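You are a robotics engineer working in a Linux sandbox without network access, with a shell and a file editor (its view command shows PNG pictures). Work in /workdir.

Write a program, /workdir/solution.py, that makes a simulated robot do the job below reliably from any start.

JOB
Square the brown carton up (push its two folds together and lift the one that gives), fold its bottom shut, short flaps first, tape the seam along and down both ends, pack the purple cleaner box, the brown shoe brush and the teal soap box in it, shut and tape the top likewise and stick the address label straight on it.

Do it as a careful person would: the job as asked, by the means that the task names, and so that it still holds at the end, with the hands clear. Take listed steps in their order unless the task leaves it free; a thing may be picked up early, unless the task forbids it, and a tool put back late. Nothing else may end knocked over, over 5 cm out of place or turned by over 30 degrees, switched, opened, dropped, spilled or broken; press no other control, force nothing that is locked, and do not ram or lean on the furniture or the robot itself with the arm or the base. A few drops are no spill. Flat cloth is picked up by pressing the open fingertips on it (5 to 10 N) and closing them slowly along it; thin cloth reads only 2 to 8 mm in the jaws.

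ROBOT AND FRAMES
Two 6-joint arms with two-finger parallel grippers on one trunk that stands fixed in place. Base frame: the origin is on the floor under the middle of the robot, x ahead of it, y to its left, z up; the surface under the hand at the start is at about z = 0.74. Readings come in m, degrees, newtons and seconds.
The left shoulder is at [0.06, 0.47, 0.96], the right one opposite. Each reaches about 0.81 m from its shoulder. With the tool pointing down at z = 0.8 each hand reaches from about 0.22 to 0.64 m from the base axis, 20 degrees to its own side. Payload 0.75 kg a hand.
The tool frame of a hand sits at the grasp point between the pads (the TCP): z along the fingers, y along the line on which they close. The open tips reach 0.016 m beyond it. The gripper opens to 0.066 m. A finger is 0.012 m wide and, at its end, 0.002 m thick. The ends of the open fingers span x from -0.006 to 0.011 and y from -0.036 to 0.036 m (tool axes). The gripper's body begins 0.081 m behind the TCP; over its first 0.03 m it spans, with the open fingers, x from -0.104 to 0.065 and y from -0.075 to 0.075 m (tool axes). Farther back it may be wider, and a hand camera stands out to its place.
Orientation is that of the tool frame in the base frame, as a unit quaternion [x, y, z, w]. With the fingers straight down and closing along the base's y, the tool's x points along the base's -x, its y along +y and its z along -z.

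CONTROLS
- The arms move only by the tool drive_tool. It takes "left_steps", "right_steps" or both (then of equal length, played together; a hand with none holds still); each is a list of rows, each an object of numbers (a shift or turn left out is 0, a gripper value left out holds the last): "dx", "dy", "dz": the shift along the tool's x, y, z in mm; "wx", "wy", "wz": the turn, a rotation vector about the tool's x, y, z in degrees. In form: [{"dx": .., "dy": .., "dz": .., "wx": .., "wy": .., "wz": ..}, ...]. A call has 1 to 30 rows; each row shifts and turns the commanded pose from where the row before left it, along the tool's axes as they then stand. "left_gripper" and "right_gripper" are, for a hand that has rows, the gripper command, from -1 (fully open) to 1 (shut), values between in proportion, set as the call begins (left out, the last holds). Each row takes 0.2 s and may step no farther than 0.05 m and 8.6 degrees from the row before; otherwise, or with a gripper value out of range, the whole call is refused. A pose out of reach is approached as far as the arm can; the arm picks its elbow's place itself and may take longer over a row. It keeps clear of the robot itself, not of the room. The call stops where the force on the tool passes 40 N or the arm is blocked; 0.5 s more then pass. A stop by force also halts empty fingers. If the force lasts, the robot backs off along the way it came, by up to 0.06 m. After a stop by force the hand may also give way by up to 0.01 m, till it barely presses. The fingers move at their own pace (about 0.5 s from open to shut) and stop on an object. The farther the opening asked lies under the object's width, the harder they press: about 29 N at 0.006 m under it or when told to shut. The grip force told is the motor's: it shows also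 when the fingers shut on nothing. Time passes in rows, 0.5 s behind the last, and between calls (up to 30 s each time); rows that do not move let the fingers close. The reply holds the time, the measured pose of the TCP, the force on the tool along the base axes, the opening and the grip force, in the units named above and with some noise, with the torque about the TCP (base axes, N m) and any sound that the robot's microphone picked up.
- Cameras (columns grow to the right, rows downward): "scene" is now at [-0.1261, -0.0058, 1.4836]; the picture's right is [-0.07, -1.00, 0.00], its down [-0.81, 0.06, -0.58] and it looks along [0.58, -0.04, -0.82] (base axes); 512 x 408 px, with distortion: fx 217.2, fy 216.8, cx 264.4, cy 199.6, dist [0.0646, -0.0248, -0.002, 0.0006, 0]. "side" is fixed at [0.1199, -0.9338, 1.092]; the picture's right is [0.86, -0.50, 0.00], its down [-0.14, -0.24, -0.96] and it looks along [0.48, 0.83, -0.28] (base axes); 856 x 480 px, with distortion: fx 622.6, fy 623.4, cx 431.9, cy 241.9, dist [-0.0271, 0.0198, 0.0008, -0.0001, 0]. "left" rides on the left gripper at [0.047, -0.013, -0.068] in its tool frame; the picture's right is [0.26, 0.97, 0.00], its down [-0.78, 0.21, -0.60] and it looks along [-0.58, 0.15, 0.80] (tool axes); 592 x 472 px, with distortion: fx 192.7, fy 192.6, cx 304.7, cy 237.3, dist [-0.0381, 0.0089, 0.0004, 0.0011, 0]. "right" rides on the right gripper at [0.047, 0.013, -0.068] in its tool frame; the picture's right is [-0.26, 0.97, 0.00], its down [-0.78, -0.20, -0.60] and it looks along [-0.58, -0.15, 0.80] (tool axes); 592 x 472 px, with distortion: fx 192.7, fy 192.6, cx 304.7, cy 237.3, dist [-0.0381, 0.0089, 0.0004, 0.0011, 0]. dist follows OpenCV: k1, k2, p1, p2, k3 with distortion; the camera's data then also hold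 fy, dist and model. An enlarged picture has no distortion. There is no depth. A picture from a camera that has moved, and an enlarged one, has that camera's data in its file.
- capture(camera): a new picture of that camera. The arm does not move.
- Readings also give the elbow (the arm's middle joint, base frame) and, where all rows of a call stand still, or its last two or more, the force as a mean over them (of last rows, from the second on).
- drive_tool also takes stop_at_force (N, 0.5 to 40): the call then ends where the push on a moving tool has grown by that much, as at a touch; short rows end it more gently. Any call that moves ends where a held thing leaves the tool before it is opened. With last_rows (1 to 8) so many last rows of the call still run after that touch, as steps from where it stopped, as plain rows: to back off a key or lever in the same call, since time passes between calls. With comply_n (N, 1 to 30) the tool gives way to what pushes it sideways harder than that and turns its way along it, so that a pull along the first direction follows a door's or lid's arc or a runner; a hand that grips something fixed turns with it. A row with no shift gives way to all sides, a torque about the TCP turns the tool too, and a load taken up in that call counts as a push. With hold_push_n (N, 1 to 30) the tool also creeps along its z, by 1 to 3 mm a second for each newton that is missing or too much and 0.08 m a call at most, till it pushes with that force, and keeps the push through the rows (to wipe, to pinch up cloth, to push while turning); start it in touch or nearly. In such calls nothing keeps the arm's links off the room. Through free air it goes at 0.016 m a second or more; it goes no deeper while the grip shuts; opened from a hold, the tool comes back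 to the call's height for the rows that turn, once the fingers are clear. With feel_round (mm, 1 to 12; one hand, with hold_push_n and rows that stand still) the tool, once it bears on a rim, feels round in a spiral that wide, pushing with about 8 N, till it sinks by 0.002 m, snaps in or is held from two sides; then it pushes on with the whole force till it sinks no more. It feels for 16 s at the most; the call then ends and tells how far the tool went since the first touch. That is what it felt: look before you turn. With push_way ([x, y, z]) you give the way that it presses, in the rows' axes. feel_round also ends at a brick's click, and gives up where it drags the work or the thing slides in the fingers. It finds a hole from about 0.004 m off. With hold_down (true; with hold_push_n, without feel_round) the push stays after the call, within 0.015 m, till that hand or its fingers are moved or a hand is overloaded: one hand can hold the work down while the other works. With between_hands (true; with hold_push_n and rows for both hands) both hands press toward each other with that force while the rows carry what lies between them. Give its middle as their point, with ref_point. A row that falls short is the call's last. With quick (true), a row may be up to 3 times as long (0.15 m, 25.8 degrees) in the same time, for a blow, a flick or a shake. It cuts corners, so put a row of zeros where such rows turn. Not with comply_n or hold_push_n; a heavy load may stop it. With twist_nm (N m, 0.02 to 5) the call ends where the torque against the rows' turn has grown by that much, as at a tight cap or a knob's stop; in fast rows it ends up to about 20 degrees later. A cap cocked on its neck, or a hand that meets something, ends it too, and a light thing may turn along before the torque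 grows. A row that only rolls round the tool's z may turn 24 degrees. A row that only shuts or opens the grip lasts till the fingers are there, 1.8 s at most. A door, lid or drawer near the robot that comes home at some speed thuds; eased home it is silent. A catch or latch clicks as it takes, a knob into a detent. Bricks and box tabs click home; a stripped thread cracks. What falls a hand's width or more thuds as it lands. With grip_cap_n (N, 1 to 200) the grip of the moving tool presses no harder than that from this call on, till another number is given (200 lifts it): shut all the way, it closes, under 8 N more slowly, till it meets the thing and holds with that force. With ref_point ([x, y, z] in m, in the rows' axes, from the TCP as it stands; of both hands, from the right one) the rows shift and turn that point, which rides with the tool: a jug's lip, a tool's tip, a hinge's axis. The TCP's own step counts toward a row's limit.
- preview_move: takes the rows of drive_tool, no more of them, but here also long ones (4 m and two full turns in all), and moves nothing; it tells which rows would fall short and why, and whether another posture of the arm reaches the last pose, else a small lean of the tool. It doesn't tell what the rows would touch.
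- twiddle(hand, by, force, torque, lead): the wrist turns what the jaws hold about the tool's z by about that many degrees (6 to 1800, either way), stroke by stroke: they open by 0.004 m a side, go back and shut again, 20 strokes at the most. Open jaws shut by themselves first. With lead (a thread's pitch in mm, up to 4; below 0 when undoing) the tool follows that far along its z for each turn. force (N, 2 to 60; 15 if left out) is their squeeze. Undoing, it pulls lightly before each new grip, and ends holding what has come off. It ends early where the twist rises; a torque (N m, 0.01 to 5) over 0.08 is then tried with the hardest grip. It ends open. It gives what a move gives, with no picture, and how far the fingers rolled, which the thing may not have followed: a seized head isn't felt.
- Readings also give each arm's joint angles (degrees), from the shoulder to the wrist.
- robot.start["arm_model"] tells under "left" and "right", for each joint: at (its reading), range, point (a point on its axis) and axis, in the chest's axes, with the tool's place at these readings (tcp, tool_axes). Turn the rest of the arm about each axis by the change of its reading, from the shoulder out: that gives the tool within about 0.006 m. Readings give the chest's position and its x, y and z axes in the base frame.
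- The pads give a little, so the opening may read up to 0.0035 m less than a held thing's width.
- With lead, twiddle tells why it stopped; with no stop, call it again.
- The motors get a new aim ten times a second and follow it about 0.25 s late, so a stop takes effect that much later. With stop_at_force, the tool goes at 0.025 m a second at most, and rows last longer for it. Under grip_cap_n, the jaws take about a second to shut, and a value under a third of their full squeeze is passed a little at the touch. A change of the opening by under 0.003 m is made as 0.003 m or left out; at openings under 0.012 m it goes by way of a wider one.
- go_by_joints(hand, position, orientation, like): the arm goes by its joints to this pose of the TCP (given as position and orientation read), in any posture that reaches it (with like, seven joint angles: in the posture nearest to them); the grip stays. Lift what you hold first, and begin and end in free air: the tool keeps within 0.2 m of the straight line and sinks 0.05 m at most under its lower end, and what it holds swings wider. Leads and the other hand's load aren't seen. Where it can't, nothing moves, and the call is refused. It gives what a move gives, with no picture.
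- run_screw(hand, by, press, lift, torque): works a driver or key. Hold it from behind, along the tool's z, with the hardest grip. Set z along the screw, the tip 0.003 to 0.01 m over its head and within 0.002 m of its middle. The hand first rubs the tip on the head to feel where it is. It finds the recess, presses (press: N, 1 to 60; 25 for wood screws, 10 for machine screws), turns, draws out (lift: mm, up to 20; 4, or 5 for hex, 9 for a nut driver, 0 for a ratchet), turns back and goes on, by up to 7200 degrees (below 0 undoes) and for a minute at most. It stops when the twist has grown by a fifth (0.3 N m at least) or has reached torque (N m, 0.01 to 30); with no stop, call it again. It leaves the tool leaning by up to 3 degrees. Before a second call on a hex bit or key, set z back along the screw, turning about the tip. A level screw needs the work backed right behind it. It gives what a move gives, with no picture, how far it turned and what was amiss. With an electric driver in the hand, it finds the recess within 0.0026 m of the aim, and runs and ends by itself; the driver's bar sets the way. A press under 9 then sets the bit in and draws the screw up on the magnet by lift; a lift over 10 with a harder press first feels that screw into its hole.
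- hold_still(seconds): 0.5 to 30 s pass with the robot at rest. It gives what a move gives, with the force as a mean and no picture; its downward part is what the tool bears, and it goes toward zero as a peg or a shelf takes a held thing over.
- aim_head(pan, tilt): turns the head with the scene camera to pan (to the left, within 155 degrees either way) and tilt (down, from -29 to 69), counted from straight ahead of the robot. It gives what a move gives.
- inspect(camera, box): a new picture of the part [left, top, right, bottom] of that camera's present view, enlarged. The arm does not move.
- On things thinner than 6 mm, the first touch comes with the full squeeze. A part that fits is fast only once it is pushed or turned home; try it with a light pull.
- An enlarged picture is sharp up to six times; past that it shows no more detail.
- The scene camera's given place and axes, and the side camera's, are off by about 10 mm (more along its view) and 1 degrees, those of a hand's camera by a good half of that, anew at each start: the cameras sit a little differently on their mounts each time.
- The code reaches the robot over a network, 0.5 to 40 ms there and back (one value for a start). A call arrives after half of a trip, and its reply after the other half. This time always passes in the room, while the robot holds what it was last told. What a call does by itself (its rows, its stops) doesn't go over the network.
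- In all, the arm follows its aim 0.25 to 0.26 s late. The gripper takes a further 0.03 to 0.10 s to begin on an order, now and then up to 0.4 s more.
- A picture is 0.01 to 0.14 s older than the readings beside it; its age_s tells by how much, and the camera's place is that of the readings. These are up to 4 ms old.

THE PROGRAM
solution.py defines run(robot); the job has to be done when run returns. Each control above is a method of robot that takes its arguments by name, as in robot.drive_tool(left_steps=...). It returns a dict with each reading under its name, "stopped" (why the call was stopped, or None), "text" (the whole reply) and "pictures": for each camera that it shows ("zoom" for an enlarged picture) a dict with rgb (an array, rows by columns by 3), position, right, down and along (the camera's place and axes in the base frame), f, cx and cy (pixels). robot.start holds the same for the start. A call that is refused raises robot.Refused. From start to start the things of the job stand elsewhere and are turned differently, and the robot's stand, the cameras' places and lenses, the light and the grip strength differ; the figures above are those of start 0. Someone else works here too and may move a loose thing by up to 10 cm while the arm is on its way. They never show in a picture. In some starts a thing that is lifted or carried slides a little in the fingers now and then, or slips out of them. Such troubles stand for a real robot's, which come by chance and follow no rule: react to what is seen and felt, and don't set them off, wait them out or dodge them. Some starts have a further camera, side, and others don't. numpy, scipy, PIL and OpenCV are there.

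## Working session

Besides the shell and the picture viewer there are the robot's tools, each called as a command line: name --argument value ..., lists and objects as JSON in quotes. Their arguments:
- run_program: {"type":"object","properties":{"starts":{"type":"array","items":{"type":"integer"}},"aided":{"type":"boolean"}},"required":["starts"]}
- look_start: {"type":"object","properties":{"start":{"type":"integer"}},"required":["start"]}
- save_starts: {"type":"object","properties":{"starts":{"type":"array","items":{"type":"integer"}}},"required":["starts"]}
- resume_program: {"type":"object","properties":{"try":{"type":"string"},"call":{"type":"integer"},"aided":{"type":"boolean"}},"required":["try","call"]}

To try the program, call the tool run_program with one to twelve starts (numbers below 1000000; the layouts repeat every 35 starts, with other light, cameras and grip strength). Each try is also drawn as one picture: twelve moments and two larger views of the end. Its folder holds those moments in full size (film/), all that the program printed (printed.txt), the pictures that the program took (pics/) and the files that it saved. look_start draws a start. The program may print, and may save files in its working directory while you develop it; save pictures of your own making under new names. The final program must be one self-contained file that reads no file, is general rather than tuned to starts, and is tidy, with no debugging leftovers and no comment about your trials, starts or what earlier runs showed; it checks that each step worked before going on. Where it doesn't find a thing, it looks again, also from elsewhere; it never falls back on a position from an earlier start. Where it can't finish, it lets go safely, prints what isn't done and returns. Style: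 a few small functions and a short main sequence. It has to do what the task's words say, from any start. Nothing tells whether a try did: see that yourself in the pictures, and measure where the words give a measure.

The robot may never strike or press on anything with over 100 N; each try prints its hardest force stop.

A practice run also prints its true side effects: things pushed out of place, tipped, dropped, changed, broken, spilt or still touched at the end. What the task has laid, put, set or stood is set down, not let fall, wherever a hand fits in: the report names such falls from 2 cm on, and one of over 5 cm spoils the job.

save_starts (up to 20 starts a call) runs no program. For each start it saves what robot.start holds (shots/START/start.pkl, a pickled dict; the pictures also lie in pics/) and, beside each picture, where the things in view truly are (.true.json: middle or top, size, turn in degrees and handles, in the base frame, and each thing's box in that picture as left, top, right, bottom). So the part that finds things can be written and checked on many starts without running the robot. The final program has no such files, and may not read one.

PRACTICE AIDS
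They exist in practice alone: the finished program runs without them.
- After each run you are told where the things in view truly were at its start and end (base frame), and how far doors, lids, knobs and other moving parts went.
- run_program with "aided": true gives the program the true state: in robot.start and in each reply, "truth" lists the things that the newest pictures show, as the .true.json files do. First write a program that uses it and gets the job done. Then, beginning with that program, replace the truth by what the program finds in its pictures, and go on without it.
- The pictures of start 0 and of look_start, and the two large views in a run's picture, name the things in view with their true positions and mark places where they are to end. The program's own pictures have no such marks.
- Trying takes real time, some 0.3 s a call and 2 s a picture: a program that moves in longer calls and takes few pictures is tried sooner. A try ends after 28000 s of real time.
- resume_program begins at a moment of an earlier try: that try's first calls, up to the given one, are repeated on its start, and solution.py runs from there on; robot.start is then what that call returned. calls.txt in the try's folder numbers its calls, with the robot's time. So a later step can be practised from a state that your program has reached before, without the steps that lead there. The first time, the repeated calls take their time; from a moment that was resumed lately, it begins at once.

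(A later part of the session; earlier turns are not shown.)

```bash
cd /workdir; cat src/k_tape.py src/l_label.py src/m_main.py; cat tools/tail.py tools/exp.py tools/lg.sh
```

```text
# ------------------------------------------------------------------ taping

def on_handle(gun):
    """The right hand over the gun's handle, with its camera toward the nose."""
    return {RIGHT: rolled_within(RIGHT, (gun.place(GUN_GRIP + UP * GUN_HEIGHT), rot_z(gun.yaw) @ rot_x(180)), -167, 167)}


def rolling(box, held, along, height, lean, across=0.0):
    """The right hand's pose with the roller at this place over the top, and the handle leant toward the robot."""
    u, w = heading(box.yaw)
    nose = tilted(u, lean)
    R = np.column_stack([nose, np.cross(-w, nose), -w]) @ held[1].T
    return box.at(along, across, box.top + height) - R @ held[0], R


def see_gun(job):
    return held_gun(job.eyes.from_hand(RIGHT), job.rig.pose(RIGHT))


def take_gun(job):
    rig = job.rig
    gun = job.gun = job.approach(job.gun, lambda g: raised(on_handle(g), .15), jaws={RIGHT: .055})
    rig.swing(raised(on_handle(gun), .12))
    rig.move(raised(on_handle(gun), .04), settle=True)
    rig.move(on_handle(gun), step=.015, settle=True)
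    rig.take([RIGHT], .016, .03)
    job.put_back = lambda: lay_gun_down(job)
    nose = heading(gun.yaw)[0]                # the gun sags about its nose as the handle rises
    rig.move(*(raised(on_handle(gun), .19 * (UP * sin(a) + nose * (1 - cos(a)))) for a in (15, 30, 45)),
             raised(on_handle(gun), UP * .22 + nose * .035), step=.025)


def lay_gun_down(job):
    """Sets the gun's nose where it lay, and lowers the handle about it."""
    rig, R = job.rig, on_handle(job.gun)[RIGHT][1]
    job.put_back = None
    roller = see_gun(job)[0]
    rig.swing({RIGHT: (job.gun.place(ROLLER + UP * .1) - R @ roller, R)}, roller)
    roller, axes = see_gun(job)
    sag = math.degrees(math.asin(axes[2, 0]))
    ends = [job.gun.place(GUN_GRIP + UP * GUN_HEIGHT) + R @ rot_y(sag) @ roller * vec(1, 1, 0) + UP * height
            for height in (.03, 0, -.002, -.002)]
    path = [{RIGHT: (end - R @ rot_y(sag * part) @ roller, R)} for end, part in zip(ends, (0, 0, .5, 1))]
    rig.move(path[0], settle=True)
    rig.move(*path[1:], step=.01)
    rig.grip({RIGHT: .055})
    rig.move(raised(path[-1], .16), step=.03)


class Strip:
    """Leads the roller over a shut carton, from its far end toward the robot."""

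    def __init__(self, job):
        self.job, self.rig, self.held = job, job.rig, see_gun(job)

    def pose(self, along, height, lean, across=0.0):
        """The handle leans more than asked where the reach calls for it."""
        for more in range(0, 20, 2):
            pose = rolling(self.job.carton, self.held, along, height, lean + more, across)
            if along < 0 or np.linalg.norm(to_wrist(RIGHT, pose)) < .597:
                break
        return {RIGHT: leaning(RIGHT, pose, .599)}

    def roll(self, *places, step=.007, settle=False):
        """Returns whether tape was heard to come off the roll."""
        self.rig.heard.clear()
        self.rig.move(*(self.pose(*place) for place in places), step=step, settle=settle)
        return "rip" in self.rig.heard

    def swing(self, *place):
        self.rig.swing(self.pose(*place), self.held[0])
        self.held = see_gun(self.job)

    def tack(self):
        """Shuts the right flap with the roller and holds both flaps with a short piece, torn off upward."""
        self.rig.swing(self.pose(.045, .13, 0, -.02))
        self.held = see_gun(self.job)
        self.roll((.045, .07, 0, -.018), step=.03, settle=True)
        stuck = self.roll((.045, -.01, 0, -.013), (-.005, -.01, 0), step=.008)
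        self.roll((0, .15, 0), step=.025)
        self.held = see_gun(self.job)
        return stuck

    def far_end(self):
        self.roll((.15, .06, 0), (.147, -.035, -4), step=.035, settle=True)
        stuck = self.roll((.093, -.035, -8), (.093, -.008, -8))
        self.roll((.116, .002, -5), (.116, .026, 0), (.098, .026, 0))
        return stuck

    def seam(self):
        self.roll((.098, -.008, 0), (-.1, -.008, 0), step=.008)

    def near_end(self):
        self.roll((-.1, .012, 0))
        self.swing(-.105, .032, 68)
        self.roll((-.14, .02, 68), (-.14, -.008, 68), step=.01)
        self.roll((-.098, -.006, 70))
        self.roll((-.15, -.006, 70), step=.012)

    def tear_off(self):
        self.swing(-.2, .06, 30)
        self.roll((-.2, .14, 20), step=.025)


def bare_places(job):
    """Which of the seam and the near end show no tape."""
    box = job.carton
    view = job.eyes.look(box.at(z=box.top), .2)
    places = {"seam": [box.at(along, 0, box.top) for along in np.linspace(-.095, .095, 12)],
              "near end": [box.at(-.114, across, box.top - .02) for across in (-.006, 0, .006)]}
    seen = {name: np.array(points)[view.sample(view.light, np.array(points)) > .22] for name, points in places.items()}
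    return [name for name, points in seen.items() if (view.sample(view.hue[..., 0], points) < .27).sum() > 1]


def tape(job):
    """Tapes the seam and both ends of the carton, which the left hand holds."""
    rig = job.rig
    take_gun(job)
    job.find_carton()
    strip = Strip(job)
    if not (strip.tack() or strip.tack()):
        raise Failed("the tape does not take")
    far_end = False
    for _ in range(3):
        job.find_carton(replace(job.carton, right=90))
        far_end |= strip.far_end()
        strip.seam()
        strip.near_end()
        strip.tear_off()
        rig.swing(strip.pose(0, .15, 0, -.16))
        strip.held = see_gun(job)
        job.find_carton()
        bare = bare_places(job) + ["far end"] * (not far_end)
        if not bare:
            break
    rig.move(backed({LEFT: rig.goal(LEFT)}, .03), raised(backed({LEFT: rig.goal(LEFT)}, .09), .04))
    lay_gun_down(job)
    if bare:
        raise Failed("no tape on the " + " and the ".join(bare))


# ------------------------------------------------------------------ the label

PINCHED = .037                              # from the label's middle to the fingertips


def label_pinch(label, dip=24, z=None):
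    """The left fingers above and below the label's near edge, coming from the left and dipping with the label."""
    along, across = heading(label.yaw)
    R = turn(across * dip) @ frame(heading(label.yaw - 45)[0], heading(label.yaw - 135)[0])
    return by_tip(label.at(-PINCHED, 0, z or TABLE + label.size[2]), R)


def take_label(job):
    rig = job.rig
    rig.jump(LEFT, shifted(label_pinch(job.label), vec(-.08, .08, .2)), flipped=True)
    label = job.label = job.approach(job.label, lambda l: raised(backed({LEFT: label_pinch(l)}, .06), .09),
                                     jaws={LEFT: .024})
    pinch, back = {LEFT: label_pinch(label)}, -heading(label.yaw)[0]
    rig.move(backed(pinch, .035), settle=True)
    rig.move(pinch, step=.008, settle=True)
    rig.grip({LEFT: 0})
    rig.move(raised(pinch, back * .03 + UP * .012), raised(pinch, back * .07 + UP * .07), step=.01)
    rig.move(raised(pinch, back * .08 + UP * .19))


def laying(spot, height):
    """The hand on the arc by which the label, free end first, comes down on its place."""
    forward_by = .011 + .06 - math.sqrt(.06 ** 2 - min(height, .048) ** 2)
    pose = label_pinch(spot, 58, TABLE + spot.size[2] + .017 + height)
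    return {LEFT: shifted(pose, heading(spot.yaw)[0] * forward_by)}


def dabbing(spot, along, height):
    u, w = heading(spot.yaw)
    return {RIGHT: leaning(RIGHT, by_tip(spot.at(along, 0, TABLE + spot.size[2] + height), frame(tilted(w, 22), -u)))}


def label_spot(box):
    return Label(*box.at(0, -.04)[:2], box.yaw, (.09, .06, box.top - TABLE))


def stick_label(job):
    """Lays the label on the top, beside the seam and along it, and presses it down."""
    rig = job.rig
    take_label(job)
    rig.jump(LEFT, laying(label_spot(job.carton), .16)[LEFT])
    box = job.approach(job.carton, lambda b: laying(label_spot(b), .11) | backed(dabbing(label_spot(b), .04, 0), .14),
                       jaws={RIGHT: 0})
    spot = label_spot(box)
    rig.move(laying(spot, .065), settle=True)
    rig.move(*(laying(spot, height) for height in (.048, .04, .03, .02, .01, 0)), step=.006)
    rig.move(dabbing(spot, .03, .015), settle=True)
    rig.move(pushing(dabbing(spot, .03, -.002), -8 * UP), step=.005)
    rig.grip({LEFT: .012})
    rig.move(backed(laying(spot, 0), .04), step=.008)
    rig.move(raised(backed(laying(spot, 0), .1), heading(box.yaw)[1] * .15 + UP * .05))
    for along in (0, -.03):
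        rig.move(dabbing(spot, along + .03, .012), dabbing(spot, along, .012), step=.02)
        rig.move(pushing(dabbing(spot, along, -.002), -8 * UP), step=.006)
    rig.move(dabbing(spot, -.03, .02), backed(dabbing(spot, -.03, .05), .16))
    box, label = job.find_carton(), job.eyes.find(spot)
    if not label.is_at(label_spot(box), .04, 8):
        raise Failed("the label is not straight on the top")


# ------------------------------------------------------------------ the job

TRIES = 4


def let_go(job):
    """Sets down what the hands hold, and takes them out of the way."""
    rig = job.rig
    put_back, job.put_back = job.put_back, None
    moves = [put_back] if put_back and rig.holds() else []
    moves += [lambda: rig.grip({hand: min(rig.width(hand) + .015, OPEN) for hand in SIDE}),
              lambda: rig.move(backed(rig.goals(), .04), step=.02),
              lambda: rig.move({hand: leaning(hand, (vec(*p[:2], max(p[2], 1.03)), R)) for hand, (p, R) in rig.goals().items()}),
              lambda: rig.jump(LEFT, READY[LEFT]), lambda: rig.jump(RIGHT, READY[RIGHT])]
    for move in moves:
        try:
            move()
        except (Failed, job.robot.Refused) as trouble:
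            print(f"While letting go: {trouble}")


def attempt(job, step, *arguments):
    """Does a step, with a few more tries if it fails."""
    for _ in range(TRIES):
        try:
            return step(job, *arguments)
        except (Failed, job.robot.Refused) as trouble:
            print(f"{step.__name__}: {trouble}")
            let_go(job)
    raise GaveUp


def seal_bottom(job):
    shut_bottom(job)
    tape(job)


def seal_top(job):
    shut_top(job)
    tape(job)


STEPS = [("look the table over", survey), ("clear the work place", clear_table),
         ("square the carton up", square_up), ("stand it on its top flaps", stand_up),
         ("fold the short bottom flaps", crease_bottom), ("turn it to the gun", turn_to_work),
         ("shut and tape the bottom", seal_bottom), ("turn it over", turn_over), ("open the top", open_top),
         *((f"pack the {name}", pack, name) for name in PACKING),
         ("fold the short top flaps", crease_top), ("shut and tape the top", seal_top),
         ("stick the label on", stick_label)]


def run(robot):
    job = Job(robot)
    for number, (_, step, *arguments) in enumerate(STEPS):
        try:
            attempt(job, step, *arguments)
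        except GaveUp:
            print("Not done: " + "; ".join(name for name, *_ in STEPS[number:]))
            return
    for hand in SIDE:
        job.rig.jump(hand, READY[hand])
# ---- development only: logging, truth, resuming
import sys,pickle,glob,time,traceback,os
np.set_printoptions(precision=3,suppress=True,linewidth=200)
LOG=open('log.txt','a'); DATA=open('data.pkl','ab')
def log(*a): print(*a,file=LOG,flush=True)
def caller(skip=('move','swing','follow','play','grip','take','touch','wait','jump','roll','approach','call','f','find','look','views','from_hand','dev_find','<lambda>','see_gun','find_carton','<genexpr>','<dictcomp>','dev_gun')):
    f=sys._getframe(1); out=[]
    while f and len(out)<1:
        if f.f_code.co_name not in skip and f.f_code.co_name!='caller': out.append(f'{f.f_code.co_name}:{f.f_lineno-f.f_code.co_firstlineno}')
        f=f.f_back
    return out[0]
def cpose(T):
    th=[t['now'] if 'left' in n or 'right' in n else 180-t['now'] for n,t in T.items() if n.endswith(' wall')]; th=th[0] if th else 90
    e=vec(cos(th),0,sin(th)); n=vec(-sin(th),0,cos(th)); V=vec(0,1,0)
    mid={'front':-.075*e-vec(0,0,.002),'back':.075*e+vec(0,0,.002),'left':vec(-.11,0,0)+.002*n,'right':vec(.11,0,0)-.002*n}; P=[];Q=[]
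    for k,m in mid.items():
        w=T.get('brown carton' if k=='front' else f'brown carton {k} wall')
        if w: P.append(m); Q.append(w['centre'])
        for f,s in(('top',1),('bottom',-1)):
            t=T.get(f'brown carton {k} {f} flap')
            if t: P.append(m+V*s*(.046 if k in('front','back') else .042)); Q.append(t['pivot'])
    if len(P)<3: return None
    P,Q=np.array(P),np.array(Q); R=Rotation.align_vectors(Q-Q.mean(0),P-P.mean(0))[0].as_matrix(); return Q.mean(0)-R@P.mean(0),R,th
def carton_text(T):
    c=cpose(T)
    if not c: return '-'
    c,M,th=c; yaw=wrap(math.degrees(math.atan2(M[1,0],M[0,0]))+45,180)-45
    return f"c{c} yaw{yaw:.1f} uz{M[2,0]:.2f} vz{M[2,1]:.2f} th{th:.0f} "+' '.join(f"{n[13]}{n.split()[3][0]}{t['now']:.0f}" for n,t in sorted(T.items()) if n.endswith(' flap') and abs(t['now'])>4)
NAMES={'cleaner box':'purple cleaner box','shoe brush':'brown shoe brush','soap box':'teal soap box','label':'address label'}
class Spy:
    def __init__(s,robot): s.r=robot; s.start=robot.start; s.Refused=robot.Refused; s.n=0; s.T={}; s.job=None; s.last=robot.start; s.pics=-1; s.hp=0; s.t0=time.time()
    def call(s,name,**k):
        try: r=getattr(s.r,name)(**k)
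        except s.Refused as e: log('   REFUSED',name,caller(),e); raise
        s.n+=1; s.last=r if 'time_s' in r else s.last; s.pics+=name=='inspect'; s.hp+=name=='capture'
        if name in('capture','inspect') and 'truth' in r: s.T={t['name']:t for t in r['truth']}
        return r
    def __getattr__(s,name):
        def f(**k):
            r=s.call(name,**k)
            if name in('drive_tool','go_by_joints','hold_still') and s.job:
                rig=s.job.rig; rig.reply=r; who=caller(); hands=[h for h in SIDE if k.get(h+'_steps') or k.get('hand')==h]
                n=len(k.get(hands[0]+'_steps',[])) if hands else 0
                for h in hands: a=rig.arms[h]; pickle.dump((s.n,who,h,name,n,a.joints-a.offset,a.way,a.bias,inverse(h,a.command,a.reading(r)),a.reading(r),r[h+'_contact_force'],r[h+'_ft_torque'],r['stopped']),DATA); DATA.flush()
                heard=re.findall(r'heard[^\n]*',r['text'])
                log(f"{s.n:4d} {r['time_s']:6.1f} {who:20s} {name[0]}{n:<2d}",*[f"{h[0].upper()}{np.round(1000*(rig.pose(h)[0]-rig.goal(h)[0])).astype(int)} w{1000*rig.width(h):.0f} F{np.linalg.norm(r[h+'_contact_force']):.0f}" for h in hands],*heard,*re.findall(r'out of reach[^\n]*',r['text']),re.sub(r'the force on the tool passed its limit| ?\(the readings.*|; the commanded.*','',r['stopped'] or ''))
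                if CONFIG.get('snap')=='all' and who.split(':')[0] not in('calibrate','survey') or who.split(':')[0] in CONFIG.get('snap','').split():
                    if n>1 and getattr(s.job,'carton',None):
                        s.job.eyes.look(s.job.carton.at(z=.83) if 'good' not in who else rig.pose(LEFT)[0],.27); log(f'        pic{s.pics}',carton_text(s.T))
                        if CONFIG.get('side') and 'side' in s.start['pictures']: s.call('capture',camera='side')
            return r
        return f
_find=Eyes.find
def dev_find(self,guess,reach=.3):
    spy=self.robot; t0=time.process_time()
    try: t=_find(self,guess,reach)
    except Failed: log(f'     FIND FAILED pic{spy.pics}',guess,'|',carton_text(spy.T)); raise
    finally: FINDS.append((spy.pics,guess,locals().get('t'),self.fix,self.whole.white)); pickle.dump([(p,*[None if x is None else (type(x).__name__,vars(x)) for x in(g,f)],a,b) for p,g,f,a,b in FINDS],open('finds.pkl','wb'))
    T=spy.T; txt=f"({t.x:.3f} {t.y:.3f} {t.yaw:.0f})"+''.join(f' {k}{getattr(t,k):.0f}' for k in t.loose)
    if t.name=='carton':
        c=cpose(T)
        if c: txt+=f" err{np.round(1000*((t.centre() if isinstance(t,Sleeve) else t.at(z=t.middle))-c[0])).astype(int)} | "+carton_text(T)
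    else:
        k=T.get(NAMES.get(t.name)) or next((v for n,v in T.items() if t.name=='tape gun' and 'gun' in n and 'centre' in v),None)
        if k: txt+=f" err{np.round(1000*(t.at()-k['centre'])[:2]).astype(int)} {wrap(t.yaw-k['yaw']-90*(t.name=='label'),180):.0f} z{k['centre'][2]:.3f} tilt{k['tilt']}"
    log(f'     find pic{spy.pics} {caller()} {t.name}',txt,f'{time.process_time()-t0:.1f}s'); return t
FINDS=[]; Eyes.find=dev_find
_see=see_gun
def dev_gun(job):
    roller,axes=_see(job); p,R=job.rig.pose(RIGHT); k=next((v for n,v in job.robot.T.items() if 'gun' in n and 'centre' in v),None)
    log(f'     gun cap{job.robot.hp} sag{math.degrees(math.asin(axes[2,0])):.0f} skew{math.degrees(math.asin(axes[1,0])):.0f} roller{roller}',np.round(1000*(p+R@(roller-axes@ROLLER)-k['centre'])).astype(int) if k else '')
    return roller,axes
see_gun=dev_gun
def pack_state(o):
    if isinstance(o,Thing): return ('T',type(o).__name__,dict(vars(o)))
    if isinstance(o,dict): return {k:pack_state(v) for k,v in o.items()}
    return o
def unpack_state(o):
    if isinstance(o,tuple) and len(o)==3 and isinstance(o[0],str) and o[0]=='T': return globals()[o[1]](**o[2])
    if isinstance(o,dict): return {k:unpack_state(v) for k,v in o.items()}
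    return o
_print=print
def print(*a,**k):
    _print(*([str(a[0])[:90]] if 'file' not in k else a),**k)
    if 'file' not in k: log('!!',str(a[0])[:90])
TRIES=CONFIG.get('tries',2); _attempt=attempt; STATES=[]
def checkpoint(job,number,name):
        spy=job.robot; spy.job=job; log(f"== {number} {name} after call {spy.n} t={spy.last['time_s']} real {time.time()-spy.t0:.0f}")
        STATES.append(dict(number=number,n=spy.n,pics=spy.pics,t=spy.last['time_s'],pos=spy.last['left_position']+spy.last['right_position'],job=pack_state({k:v for k,v in vars(job).items() if k not in('robot','rig','eyes','put_back')}),
                           arms={h:dict(vars(x)) for h,x in job.rig.arms.items()},eyes=(job.eyes.fix,job.eyes.mount,dict(vars(job.eyes.whole)) if not STATES else None)))
        pickle.dump(STATES,open('states.pkl','wb'))
def attempt(job,step,*a):
    spy=job.robot; number=next((i for i,s in enumerate(STEPS) if s[1:]==(step,*a)),None)
    if number is not None:
        checkpoint(job,number,step.__name__)
        if number==1: log('fix',job.eyes.fix*vec(1e3,1e3,1e3,1,1,1),*[x.offset for x in job.rig.arms.values()],job.eyes.mount[RIGHT][0],'edge',job.edge)
        if number>CONFIG.get('to',99): raise GaveUp
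    return _attempt(job,step,*a)
_run=run
if os.path.exists('/workdir/tools/exp.py') and CONFIG.get('exp'): exec(open('/workdir/tools/exp.py').read())
def run(robot):
    spy=Spy(robot); s=robot.start
    try:
        if s['time_s']==0: return _run(spy)
        pos=s['left_position']+s['right_position']
        S=[(np.abs(np.subtract(x['pos'],pos)).max()+abs(x['t']-s['time_s'])*1e-4,f,x,X[0]) for f in glob.glob(f"/workdir/runs/{CONFIG.get('src',0):03d}_*/states.pkl") for X in [pickle.load(open(f,'rb'))] for x in X]
        d,f,x,first=min(S,key=lambda k:k[0]); log('state from',f,x['number'],d); spy.n=x['n']
        job=Job.__new__(Job); job.robot=spy; job.rig=Rig(spy); job.put_back=None; vars(job).update(unpack_state(x['job']))
        for h,a in job.rig.arms.items(): vars(a).update(x['arms'][h])
        e=job.eyes=Eyes.__new__(Eyes); e.rig,e.robot,e.fix,e.mount=job.rig,spy,*x['eyes'][:2]; e.whole=View.__new__(View); vars(e.whole).update(first['eyes'][2])
        spy.job=job
        if CONFIG.get('exp'): return globals()[CONFIG['exp']](job)
        for number,(_,step,*a) in enumerate(STEPS):
            if number>=x['number']: attempt(job,step,*a)
        for h in SIDE: job.rig.jump(h,READY[h])
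    except GaveUp: pass
    except Exception: log(traceback.format_exc()); _print(traceback.format_exc()[-600:])
    finally:
        if spy.job and spy.job.carton: spy.job.eyes.look(spy.job.carton.at(z=.83),.2); log('END',spy.n,spy.last['time_s'],carton_text(spy.T)); log(*[f"\n    {n}: { {k:v for k,v in t.items() if k not in('box','name')} }" for n,t in spy.T.items() if 'now' not in t])
def probe(job,held,tag):
    spy=job.robot; box=job.carton; u,w=heading(box.yaw); B=np.array([u,w,UP]); p,R=job.rig.pose(RIGHT)
    try: new=_see(job)
    except Failed: new=held
    job.eyes.look(box.at(z=box.top+.05),.24); T=spy.T; k=T.get('red tape gun'); c=cpose(T); txt=''
    if k and c and 'handles' in k:
        yaw=wrap(math.degrees(math.atan2(c[1][1,0],c[1][0,0]))+45,180)-45; ut,wt=heading(yaw); d=vec(*k['centre'])-k['handles'][0]
        a=rot_z(yaw)@rot_y(10.6)@rot_z(-yaw)@unit(d) if 0 else unit(d); n=unit(np.cross(-wt,a)); ang=math.atan2(.0175,.0936); a2=a*math.cos(ang)-n*math.sin(ang); b2=np.cross(-wt,a2)
        r=k['centre']+a2*ROLLER[0]+b2*ROLLER[1]-c[0]-UP*.048
        txt=f"TRUE{np.round(1000*vec(r@ut,r@wt,r[2])).astype(int)} tilt{math.degrees(math.asin(a2@wt)):.0f} lean{math.degrees(math.asin(a2@ut)):.0f} cyaw{yaw:.1f}"
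    f=lambda h:np.round(1000*B@(p+R@h[0]-box.at(z=box.top))).astype(int)
    log(f'   P pic{spy.pics} {tag} old{f(held)} new{f(new)} sag{math.degrees(math.asin(new[1][2,0])):.0f} skew{math.degrees(math.asin(new[1][1,0])):.0f}',txt)
    return new
def loaded(strip,place,force=vec(0,0,0)):
    return pushing(pushing(strip.pose(*place),force,strip.held[0]),3.4*UP,strip.held[0]-strip.held[1]@(ROLLER-vec(.03,0,0)))
def e1(job):
    rig=job.rig; shut_bottom(job); take_gun(job); job.find_carton(); s=Strip(job); s.tack(); job.find_carton(replace(job.carton,right=90)); checkpoint(job,60,'tacked')
    e2(job)
def e2(job):
    rig=job.rig; s=Strip(job); u,w=heading(job.carton.yaw)
    for N in(7,12):
        rig.move(loaded(s,(.098,.05,0)),step=.03); s.held=probe(job,s.held,'above')
        rig.move(loaded(s,(.098,.022,0)),step=.03,settle=True); probe(job,s.held,'near')
        for a in(.098,.06,.02,-.02,-.06,-.1):
            rig.move(loaded(s,(a,.0125,0),-N*UP),step=.008); probe(job,s.held,f'N{N} {a}')
        rig.move(loaded(s,(-.1,.03,0)),step=.01); probe(job,s.held,'up')
        rig.move(loaded(s,(-.1,.14,0)),step=.025); s.held=probe(job,s.held,'torn'); job.find_carton()
#!/bin/bash
# lg.sh RUN START from-step [to-step] : log without pic lines unless P=1
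f=/workdir/runs/$(printf %03d $1)_start$2/log.txt
awk -v a="$3" -v b="${4:-99}" '/^== /{s=$2} /^END/{print; exit} (s>=a && s<=b){print}' $f | { [ -z "$P" ] && grep -v '^        pic' || cat; } | sed -E 's/ +/ /g; s/\[ /[/g' | cut -c1-${W:-190}
```

```bash
cd /workdir; cat runs/075_start22/log.txt | sed -E 's/ +/ /g; s/\[ /[/g' | cut -c1-200 | head -120
```

```text
state from /workdir/runs/074_start22/states.pkl 6 0.0005999999999999339
 247 245.8 shut_bottom:2 d3 L[1 -1 4] w66 F18 R[0 1 3] w66 F14 
 248 251.4 shut_bottom:3 d25 L[0 2 1] w66 F5 R[0 -1 2] w66 F11 
 find pic0 shut_bottom:3 carton (0.358 -0.093 -19) left2 right-0 err[9 2 0] | c[0.349 -0.095 0.861] yaw-19.6 uz0.00 vz-1.00 th89 lb96 rb96 0.1s
 250 253.1 shut_bottom:4 d4 L[-2 -1 -1] w66 F5 R[-2 -4 -3] w66 F6 
 251 254.0 shut_bottom:4 d1 L[-3 -1 -1] w66 F17 R[-5 -1 -5] w66 F11 
 252 254.7 shut_bottom:4 d1 L[1 2 -2] w66 F19 R[-1 1 0] w66 F8 
 253 257.1 shut_bottom:5 d9 L[14 4 12] w66 F20 R[6 5 9] w66 F13 
 254 259.0 hold_shut:3 d7 L[7 -4 17] w66 F15 R[6 8 15] w66 F16 
 255 264.5 hold_shut:6 h0 
 256 266.2 hold_shut:7 d6 R[2 0 4] w66 F11 
 find pic1 hold_shut:8 carton (0.361 -0.088 -18) right56 err[9 2 0] | c[0.352 -0.091 0.861] yaw-19.6 uz0.00 vz-1.00 th89 bb91 fb52 lb96 rb96 0.2s
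 258 271.7 take_gun:2 d24 R[0 -3 0] w55 F16 
 find pic2 take_gun:2 tape gun (0.536 -0.629 4) err[10 4] -0 z0.769 tilt0 0.1s
 260 272.7 take_gun:3 d2 R[0 -5 2] w55 F7 
 261 273.8 take_gun:4 d3 R[-1 -6 3] w55 F6 
 262 274.6 take_gun:4 d1 R[-1 -1 -2] w55 F6 
 263 275.4 take_gun:4 d1 R[-2 1 -3] w55 F16 
 264 276.7 take_gun:5 d4 R[-1 2 2] w55 F9 
 265 277.4 take_gun:5 d1 R[0 1 1] w55 F20 
 266 278.7 take_gun:6 d3 R[1 -1 2] w22 F13 
 267 281.4 take_gun:9 d11 R[0 2 -10] w22 F12 
 find pic3 e1:1 carton (0.360 -0.088 -19) right56 err[8 2 0] | c[0.352 -0.091 0.861] yaw-19.6 uz0.00 vz-1.00 th89 bb91 fb52 lb96 rb96 0.1s
 gun cap1 sag32 skew-2 roller[0.167 0.025 0.092] [3 3 4]
 270 288.4 tack:2 d30 R[41 -210 -101] w22 F10 
 271 292.0 tack:2 d15 R[4 1 -11] w22 F18 
 gun cap2 sag34 skew-1 roller[0.165 0.027 0.099] [7 5 3]
 273 293.4 tack:4 d3 R[3 1 -9] w22 F18 
 274 294.1 tack:4 d1 R[-1 1 -1] w22 F16 
 275 298.4 tack:5 d19 R[-2 -3 20] w22 F15 heard: rip, rip 
 276 300.5 tack:6 d8 R[-2 -2 -5] w22 F23 heard: snap 
 gun cap3 sag31 skew1 roller[0.168 0.035 0.091] [7 5 3]
 find pic4 e1:1 carton (0.360 -0.088 -19) err[8 2 0] | c[0.352 -0.09 0.861] yaw-19.5 uz-0.00 vz-1.00 th89 bb91 fb91 lb98 rb98 0.1s
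== 60 tacked after call 278 t=300.5 real 72
 gun cap4 sag32 skew1 roller[0.167 0.034 0.092] [5 5 2]
 280 302.9 e2:3 d6 R[0 -1 0] w22 F4 
 P pic5 above old[99 5 58] new[99 5 58] sag32 skew1 TRUE[98 2 55] tilt0 lean-1 cyaw-19.6
 283 304.2 e2:4 d2 R[-2 0 1] w22 F3 
 P pic6 near old[98 5 31] new[98 5 31] sag32 skew1 TRUE[96 2 27] tilt0 lean-1 cyaw-19.6
 286 306.1 e2:6 d5 R[0 1 10] w22 F16 heard: rip 
 P pic7 N7 0.098 old[101 -2 13] new[101 -4 13] sag31 skew1 TRUE[99 -5 11] tilt-2 lean-1 cyaw-19.7
 289 308.3 e2:6 d6 R[-2 -2 10] w22 F17 heard: rip 
 P pic8 N7 0.06 old[65 -5 14] new[65 -6 14] sag32 skew1 TRUE[63 -10 11] tilt-2 lean-0 cyaw-19.7
 292 310.5 e2:6 d7 R[-1 -2 9] w22 F16 
 P pic9 N7 0.02 old[24 -6 13] new[25 -6 13] sag32 skew1 TRUE[21 -11 11] tilt-2 lean-1 cyaw-19.7
 295 312.8 e2:6 d7 R[0 -3 9] w22 F15 heard: snap, rip 
 P pic10 N7 -0.02 old[-15 -7 13] new[-14 -7 12] sag32 skew1 TRUE[-17 -10 11] tilt-1 lean-0 cyaw-19.7
 298 315.1 e2:6 d7 R[-1 -2 8] w22 F15 
 P pic11 N7 -0.06 old[-56 -5 12] new[-56 -6 12] sag32 skew1 TRUE[-60 -11 11] tilt-2 lean-1 cyaw-19.7
 301 317.3 e2:6 d7 R[-1 -1 8] w22 F15 heard: snap 
 P pic12 N7 -0.1 old[-98 -5 12] new[-98 -4 12] sag32 skew1 TRUE[-100 -10 11] tilt-2 lean-1 cyaw-19.6
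 304 319.1 e2:7 d5 R[-4 0 -1] w22 F14 
 P pic13 up old[-102 3 37] new[-102 4 37] sag32 skew1 TRUE[-104 -3 36] tilt-0 lean-2 cyaw-19.5
 307 321.2 e2:8 d6 R[-4 1 -2] w22 F19 
 P pic14 torn old[-105 3 146] new[-105 4 146] sag32 skew1 TRUE[-105 -2 144] tilt-0 lean-2 cyaw-19.5
 find pic15 e2:8 carton (0.362 -0.088 -19) err[10 2 0] | c[0.352 -0.09 0.861] yaw-19.5 uz-0.00 vz-1.00 th89 bb91 fb91 lb96 rb100 0.1s
 311 324.0 e2:3 d9 R[-2 -2 -1] w22 F21 
 P pic16 above old[97 2 58] new[100 6 57] sag34 skew0 TRUE[101 5 53] tilt2 lean-0 cyaw-19.5
 314 325.2 e2:4 d2 R[-2 -1 1] w22 F4 
 315 326.0 e2:4 d1 R[-1 0 -7] w22 F19 
 316 326.7 e2:4 d1 R[0 0 -1] w22 F21 
 P pic17 near old[98 4 29] new[96 0 29] sag32 skew1 TRUE[100 3 25] tilt-0 lean-1 cyaw-19.6
 319 328.8 e2:6 d6 R[4 1 24] w22 F19 heard: rip 
 P pic18 N12 0.098 old[109 -4 15] new[106 -3 15] sag34 skew1 TRUE[105 -6 10] tilt-2 lean-1 cyaw-19.7
 322 331.1 e2:6 d6 R[1 0 23] w22 F17 heard: rip 
 P pic19 N12 0.06 old[71 -8 14] new[67 -4 15] sag36 skew1 TRUE[67 -7 11] tilt-1 lean-0 cyaw-19.7
 325 333.3 e2:6 d7 R[1 -1 21] w22 F16 heard: rip 
 P pic20 N12 0.02 old[29 -10 13] new[25 -3 15] sag37 skew1 TRUE[25 -9 11] tilt-2 lean-1 cyaw-19.7
 328 335.6 e2:6 d7 R[1 0 21] w22 F16 heard: rip 
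 P pic21 N12 -0.02 old[-11 -8 14] new[-16 -1 15] sag37 skew1 TRUE[-16 -9 11] tilt-2 lean-1 cyaw-19.6
 331 337.9 e2:6 d7 R[1 0 21] w22 F15 heard: rip 
 P pic22 N12 -0.06 old[-53 -9 13] new[-57 -3 15] sag36 skew1 TRUE[-57 -10 11] tilt-2 lean-1 cyaw-19.6
 334 340.1 e2:6 d7 R[2 0 20] w22 F15 heard: rip 
 P pic23 N12 -0.1 old[-94 -8 13] new[-98 -1 15] sag37 skew1 TRUE[-99 -8 11] tilt-1 lean-2 cyaw-19.6
 337 342.2 e2:7 d6 R[-1 0 3] w22 F13 
 P pic24 up old[-99 5 41] new[-104 6 41] sag34 skew2 TRUE[-103 6 39] tilt1 lean-3 cyaw-19.6
 340 344.2 e2:8 d6 R[0 1 -1] w22 F20 heard: snap 
 P pic25 torn old[-101 5 147] new[-105 13 149] sag37 skew1 TRUE[-103 6 146] tilt1 lean-3 cyaw-19.6
 find pic26 e2:8 carton (0.363 -0.088 -19) err[11 2 0] | c[0.351 -0.09 0.861] yaw-19.6 uz-0.00 vz-1.00 th89 bb91 fb91 lb96 rb100 0.1s
END 344 344.2 c[0.352 -0.09 0.861] yaw-19.6 uz-0.00 vz-1.00 th89 bb91 fb91 lb96 rb100

 brown carton: {'centre': [0.324, -0.162, 0.861], 'size': [0.22, 0.091, 0.004], 'yaw': -20.0, 'tilt': 90, 'foot_top_z': [0.816, 0.907]} 
 purple cleaner box: {'centre': [0.416, 0.491, 0.761], 'size': [0.135, 0.042, 0.042], 'yaw': 1.0, 'tilt': 0, 'foot_top_z': [0.74, 0.782]} 
 brown carton inside: {'top': [0.35, -0.09, 0.901], 'size': [0.208, 0.138], 'yaw': -20.0} 
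 brown shoe brush: {'centre': [0.557, 0.52, 0.756], 'size': [0.104, 0.04, 0.033], 'yaw': -88.0, 'tilt': 0, 'foot_top_z': [0.74, 0.773]} 
 teal soap box: {'centre': [0.292, 0.527, 0.754], 'size': [0.07, 0.045, 0.028], 'yaw': 90.0, 'tilt': 0, 'foot_top_z': [0.74, 0.768]} 
 address label: {'centre': [0.545, 0.013, 0.815], 'size': [0.06, 0.09, 0.0], 'yaw': -89.0, 'tilt': 0, 'foot_top_z': [0.814, 0.816]} 
 red tape gun: {'centre': [0.309, -0.073, 1.194], 'size': [0.307, 0.125, 0.058], 'yaw': 140.0, 'tilt': 91, 'foot_top_z': [1.037, 1.351], 'handles': [[0.297, -0.071, 1.288]]}
```

```bash
cd /workdir/tools; ./lg.sh 74 6 2 3 | tail -50
```

```text
 171 150.6 square_up:7 d3 L[-1 0 -1] w0 F4 R[-2 0 0] w66 F6 
 173 151.7 square_up:8 d3 L[-1 -2 -1] w0 F16 R[-1 0 -1] w66 F12 
 175 152.7 square_up:8 d2 L[-1 -2 0] w0 F16 R[-1 1 -1] w66 F13 
 177 153.7 square_up:8 d2 L[-2 -2 0] w0 F13 R[0 1 3] w66 F22 
 179 154.6 square_up:8 d2 L[1 -2 2] w0 F20 
 181 155.6 square_up:8 d2 L[1 -2 6] w0 F22 
 183 156.5 square_up:9 d2 L[-1 -1 0] w0 F19 R[-2 1 -1] w66 F16 
 185 157.5 square_up:10 d2 L[0 0 0] w0 F16 R[0 1 1] w66 F8 
 187 160.9 square_up:11 d14 L[0 2 -1] w0 F19 R[1 -18 -4] w66 F16 
 189 167.4 square_up:15 d30 L[0 -14 -9] w0 F16 R[1 -41 26] w66 F24 
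 191 169.0 square_up:15 d5 L[0 1 0] w0 F16 R[10 -12 14] w66 F35 
 193 181.6 square_up:16 h0 
 194 184.7 square_up:17 d13 R[0 -3 -1] w66 F16 
 find pic103 square_up:19 carton (0.499 -0.082 -93) shear91 err[5 0 0] | c[0.494 -0.081 0.819] yaw-93.7 uz-0.00 vz0.00 th92 bt-13 lt19 0.3s
== 3 stand_up () after call 196 t=184.7 real 206
 197 186.4 stand_up:7 d4 L[-1 2 -1] w0 F5 R[1 -4 -1] w66 F9 
 199 191.4 stand_up:8 d21 L[-1 -1 -3] w40 F5 R[0 2 -1] w40 F12 
 find pic106 stand_up:8 carton (0.499 -0.082 -93) shear91 err[5 0 0] | c[0.494 -0.081 0.819] yaw-93.7 uz0.00 vz0.00 th92 bt-13 lt19 0.3s
 202 193.3 stand_up:9 d5 L[0 2 -2] w40 F5 R[1 1 0] w40 F9 
 204 194.0 stand_up:9 d1 L[0 1 -2] w40 F11 
 205 194.9 stand_up:9 d1 L[1 1 -1] w40 F6 R[1 1 1] w40 F11 
 206 196.3 stand_up:10 d4 L[0 -3 2] w40 F12 R[1 0 0] w40 F10 
 208 197.0 stand_up:10 d1 L[1 -2 1] w40 F4 
 209 197.8 stand_up:10 d1 L[0 1 -2] w40 F5 
 210 199.1 stand_up:11 d3 L[3 5 -2] w3 F5 R[4 -4 0] w3 F13 
!! stand_up: the left arm does not reach
 212 200.4 let_go:11 d4 L[5 6 1] w3 F10 R[4 -6 0] w3 F10 
 214 201.8 let_go:11 d3 L[1 2 0] w18 F8 R[3 -3 0] w18 F9 
 216 203.0 let_go:11 d3 L[0 2 1] w18 F14 R[1 -1 1] w18 F14 
 218 204.7 let_go:11 d6 L[-2 3 1] w18 F7 R[-1 -1 -2] w18 F8 
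 220 206.6 let_go:11 g0 L[-86 228 2] w18 F12 
 221 208.6 let_go:11 g0 R[-75 -165 0] w18 F8 
 222 209.4 stand_up:7 d2 L[0 0 -5] w18 F7 R[0 -1 -6] w18 F7 
 224 212.7 stand_up:8 d13 L[-1 0 -3] w40 F12 R[0 -2 -3] w40 F6 
 find pic116 stand_up:8 carton (0.499 -0.084 -94) shear91 err[4 -1 0] | c[0.495 -0.082 0.819] yaw-94.5 uz0.00 vz0.00 th90 bt-13 lt19 0.3s
 227 214.6 stand_up:9 d5 L[-1 1 -2] w40 F4 R[0 1 -1] w40 F9 
 229 215.3 stand_up:9 d1 L[0 1 -3] w40 F5 
 230 216.1 stand_up:9 d1 L[0 1 -3] w40 F11 R[-1 0 -3] w40 F13 
 231 217.5 stand_up:10 d4 L[0 -2 0] w40 F13 R[0 0 -1] w40 F11 
 233 218.2 stand_up:10 d1 L[1 -1 -1] w40 F7 
 234 219.6 stand_up:11 d3 L[5 4 -1] w3 F2 R[3 -5 -2] w3 F10 
!! stand_up: the left arm does not reach
 236 220.9 let_go:11 d4 L[6 5 0] w3 F14 R[3 -7 0] w3 F12 
 238 222.1 let_go:11 d3 L[4 2 1] w18 F11 R[2 -2 0] w18 F10 
 240 223.3 let_go:11 d3 L[1 -2 3] w18 F14 R[1 -1 0] w18 F13 
 242 225.0 let_go:11 d6 L[-3 0 4] w18 F7 R[0 -2 -1] w18 F8 
 244 226.9 let_go:11 g0 L[-89 228 2] w18 F12 
 245 228.8 let_go:11 g0 R[-72 -166 -1] w18 F8 
!! Not done: stand it on its top flaps; fold the short bottom flaps; turn it to the gun; shut
END 246 228.8 c[0.493 -0.085 0.818] yaw-96.2 uz-0.00 vz-0.00 th89 bt-13
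```

```bash
cd /workdir/tools; ./lg.sh 74 6 2 2 | head -40; ./lg.sh 74 5 2 3 | head -70
```

```text
== 2 square_up () after call 149 t=134.9 real 132
 find pic78 square_up:3 carton (0.506 -0.123 -90) err[2 -2 -2] | c[0.504 -0.196 0.746] yaw-90.5 uz-0.00 vz0.00 th2 0.1s
 find pic79 slide_flat:4 carton (0.505 -0.120 -91) err[0 1 0] | c[0.504 -0.196 0.746] yaw-90.5 uz-0.00 vz0.00 th2 0.1s
 152 137.7 slide_flat:6 d10 R[-2 0 -1] w66 F16 
 find pic81 slide_flat:6 carton (0.505 -0.121 -91) err[0 1 0] | c[0.504 -0.196 0.746] yaw-90.4 uz-0.00 vz0.00 th2 0.1s
 155 139.1 slide_flat:8 d3 R[-1 0 -2] w66 F6 
 157 140.2 slide_flat:9 d3 R[-1 0 -1] w66 F6 
 159 141.2 slide_flat:9 d2 R[-1 -1 -1] w66 F5 
 161 142.1 slide_flat:9 d2 R[0 0 3] w66 F9 
 163 143.7 slide_flat:10 d5 R[9 -4 14] w65 F24 
 165 145.3 slide_flat:11 d5 R[0 -1 0] w66 F7 
 find pic88 slide_flat:4 carton (0.502 -0.086 -90) err[0 1 0] | c[0.502 -0.162 0.746] yaw-89.3 uz-0.00 vz0.00 th2 0.1s
 168 149.3 square_up:6 d17 L[-2 0 -1] w0 F15 R[0 -1 -1] w66 F16 
 find pic90 square_up:6 carton (0.502 -0.086 -90) err[1 1 0] | c[0.502 -0.162 0.746] yaw-89.3 uz0.00 vz-0.00 th2 0.1s
 171 150.6 square_up:7 d3 L[-1 0 -1] w0 F4 R[-2 0 0] w66 F6 
 173 151.7 square_up:8 d3 L[-1 -2 -1] w0 F16 R[-1 0 -1] w66 F12 
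 175 152.7 square_up:8 d2 L[-1 -2 0] w0 F16 R[-1 1 -1] w66 F13 
 177 153.7 square_up:8 d2 L[-2 -2 0] w0 F13 R[0 1 3] w66 F22 
 179 154.6 square_up:8 d2 L[1 -2 2] w0 F20 
 181 155.6 square_up:8 d2 L[1 -2 6] w0 F22 
 183 156.5 square_up:9 d2 L[-1 -1 0] w0 F19 R[-2 1 -1] w66 F16 
 185 157.5 square_up:10 d2 L[0 0 0] w0 F16 R[0 1 1] w66 F8 
 187 160.9 square_up:11 d14 L[0 2 -1] w0 F19 R[1 -18 -4] w66 F16 
 189 167.4 square_up:15 d30 L[0 -14 -9] w0 F16 R[1 -41 26] w66 F24 
 191 169.0 square_up:15 d5 L[0 1 0] w0 F16 R[10 -12 14] w66 F35 
 193 181.6 square_up:16 h0 
 194 184.7 square_up:17 d13 R[0 -3 -1] w66 F16 
 find pic103 square_up:19 carton (0.499 -0.082 -93) shear91 err[5 0 0] | c[0.494 -0.081 0.819] yaw-93.7 uz-0.00 vz0.00 th92 bt-13 lt19 0.3s
END 246 228.8 c[0.493 -0.085 0.818] yaw-96.2 uz-0.00 vz-0.00 th89 bt-13
== 2 square_up () after call 126 t=129.2 real 120
 find pic63 square_up:3 carton (0.475 -0.008 -89) 0.1s
 find pic64 slide_flat:4 carton (0.472 -0.007 -90) 0.1s
 129 133.1 slide_flat:6 d15 R[-1 -1 -1] w66 F22 
 find pic66 slide_flat:6 carton (0.472 -0.007 -90) err[-3 -6 0] | c[0.476 -0.076 0.746] yaw-88.5 uz-0.00 vz0.00 th2 0.1s
 132 134.4 slide_flat:8 d3 R[-2 0 0] w66 F6 
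 134 135.6 slide_flat:9 d3 R[-2 0 -1] w66 F6 
 136 136.7 slide_flat:9 d2 R[-3 -1 -2] w66 F10 
 138 137.7 slide_flat:9 d2 R[-3 -1 2] w66 F23 
 140 138.7 slide_flat:9 d2 R[-2 0 6] w66 F24 
 142 141.7 slide_flat:10 d12 R[9 1 12] w66 F18 
 144 143.3 slide_flat:11 d5 R[-1 -2 -1] w66 F7 
 find pic74 slide_flat:4 carton (0.345 0.027 -84) err[-4 -2 0] | c[0.356 -0.045 0.746] yaw-83.8 uz-0.00 vz0.00 th2 0.1s
 147 144.7 slide_flat:6 d3 R[1 -2 -2] w66 F6 
 find pic76 slide_flat:6 carton (0.345 0.028 -84) err[-4 -1 0] | c[0.356 -0.045 0.746] yaw-83.8 uz-0.00 vz0.00 th2 0.1s
 150 146.0 slide_flat:8 d3 R[1 -2 0] w66 F5 
 152 147.3 slide_flat:9 d3 R[1 -2 -2] w66 F6 
 154 148.3 slide_flat:9 d2 R[1 -2 -2] w66 F6 
 156 149.3 slide_flat:9 d2 R[0 -2 2] w66 F12 
 158 150.3 slide_flat:9 d2 R[0 -1 6] w66 F19 
 160 151.7 slide_flat:10 d4 R[9 4 13] w66 F19 
 162 153.3 slide_flat:11 d5 R[-1 -2 -1] w66 F7 
 find pic84 slide_flat:4 carton (0.341 0.028 -84) err[-4 -2 0] | c[0.353 -0.045 0.746] yaw-83.5 uz-0.00 vz0.00 th2 0.1s
 165 154.7 slide_flat:6 d3 R[0 -1 -2] w66 F6 
 find pic86 slide_flat:6 carton (0.341 0.027 -84) err[-4 -2 0] | c[0.353 -0.045 0.746] yaw-83.5 uz-0.00 vz0.00 th2 0.1s
 168 156.1 slide_flat:8 d3 R[1 0 -2] w66 F6 
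 170 157.3 slide_flat:9 d3 R[1 -1 -2] w66 F7 
 172 158.3 slide_flat:9 d2 R[2 0 -2] w66 F6 
 174 159.3 slide_flat:9 d2 R[1 -1 2] w66 F13 
 176 160.3 slide_flat:9 d2 R[2 1 6] w66 F14 
 178 161.7 slide_flat:10 d4 R[7 4 13] w66 F19 
 180 163.4 slide_flat:11 d5 R[1 0 0] w66 F7 
 find pic94 slide_flat:4 carton (0.339 0.026 -84) err[-4 -3 0] | c[0.35 -0.046 0.746] yaw-83.5 uz-0.00 vz0.00 th2 0.1s
 183 164.7 slide_flat:6 d3 R[2 -1 -1] w66 F6 
 find pic96 slide_flat:6 carton (0.339 0.026 -84) err[-4 -3 0] | c[0.35 -0.046 0.746] yaw-83.5 uz-0.00 vz0.00 th2 0.1s
 186 166.1 slide_flat:8 d3 R[2 -2 0] w66 F5 
 188 167.3 slide_flat:9 d3 R[1 -3 -2] w66 F5 
 190 168.3 slide_flat:9 d2 R[1 -2 -2] w66 F6 
 192 169.3 slide_flat:9 d2 R[2 -2 2] w66 F10 
 194 170.3 slide_flat:9 d2 R[3 0 6] w66 F14 
 196 171.7 slide_flat:10 d4 R[7 2 13] w66 F15 
 198 173.4 slide_flat:11 d5 R[-1 -1 -2] w66 F7 
 find pic104 slide_flat:13 carton (0.338 0.027 -84) err[-4 -2 0] | c[0.349 -0.045 0.746] yaw-83.2 uz-0.00 vz0.00 th2 0.1s
 201 177.2 square_up:6 d15 L[2 2 1] w0 F11 R[-1 0 0] w66 F15 
 find pic106 square_up:6 carton (0.338 0.025 -84) err[-4 -4 0] | c[0.349 -0.045 0.746] yaw-83.2 uz0.00 vz0.00 th2 0.1s
 204 178.6 square_up:7 d3 L[-1 1 2] w0 F10 R[-1 -1 1] w66 F6 
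 206 179.8 square_up:8 d3 L[0 -1 2] w0 F11 R[-1 -1 -1] w66 F11 
 208 180.8 square_up:8 d2 L[-1 -1 1] w0 F11 R[0 -1 -1] w66 F11 
 210 181.8 square_up:8 d2 L[1 -1 1] w0 F8 R[1 -1 2] w66 F21 
 212 182.9 square_up:8 d2 L[0 -2 3] w0 F17 R[1 -2 5] w65 F33 
 214 183.9 square_up:8 d2 L[1 -2 8] w0 F32 
 216 184.9 square_up:9 d2 L[1 -1 3] w0 F13 R[0 -2 -2] w66 F13 
 218 185.9 square_up:10 d2 L[0 0 0] w0 F10 R[0 0 -3] w66 F11 
 220 186.7 square_up:10 d1 R[-1 1 -1] w66 F7 
 221 190.1 square_up:11 d14 L[3 6 -2] w0 F13 R[4 -7 -1] w66 F12 
 223 196.7 square_up:15 d30 L[2 -13 -6] w0 F12 R[5 -34 35] w66 F12 
 225 198.5 square_up:15 d5 L[0 1 3] w0 F9 R[5 2 16] w66 F21 
 227 211.1 square_up:16 h0 
 228 214.3 square_up:17 d13 R[0 1 2] w66 F14 
 find pic119 square_up:19 carton (0.338 0.036 -84) shear90 err[-2 -4 0] | c[0.34 0.039 0.819] yaw-82.9 uz-0.00 vz-0.00 th92 0.1s
== 3 stand_up () after call 230 t=214.3 real 235
 231 215.8 stand_up:7 d4 L[-3 1 1] w0 F7 R[-1 -3 -1] w66 F8 
 233 220.1 stand_up:8 d18 L[-1 -1 -1] w40 F6 R[0 1 -2] w40 F7 
 find pic122 stand_up:8 carton (0.336 0.039 -84) shear90 err[-4 -1 0] | c[0.34 0.04 0.819] yaw-82.9 uz-0.00 vz0.00 th92 0.1s
 236 221.8 stand_up:9 d5 L[-2 -3 8] w40 F10 R[-3 2 8] w40 F5 out of reach, approached as far as the arm can: row 5 (row 5: the arm would meet the robot's body; short by 0.003 m and 0.0 degre
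!! stand_up: a pose is out of reach
 238 224.1 let_go:11 d3 L[2 1 -1] w55 F1 R[0 -1 -3] w55 F6 
 240 225.3 let_go:11 d3 L[-3 5 -9] w55 F8 R[0 -5 -8] w55 F14 
 242 226.9 let_go:11 d5 L[0 4 -11] w55 F6 R[0 -3 -8] w55 F6 
 244 228.7 let_go:11 g0 L[112 141 -2] w55 F8 
```

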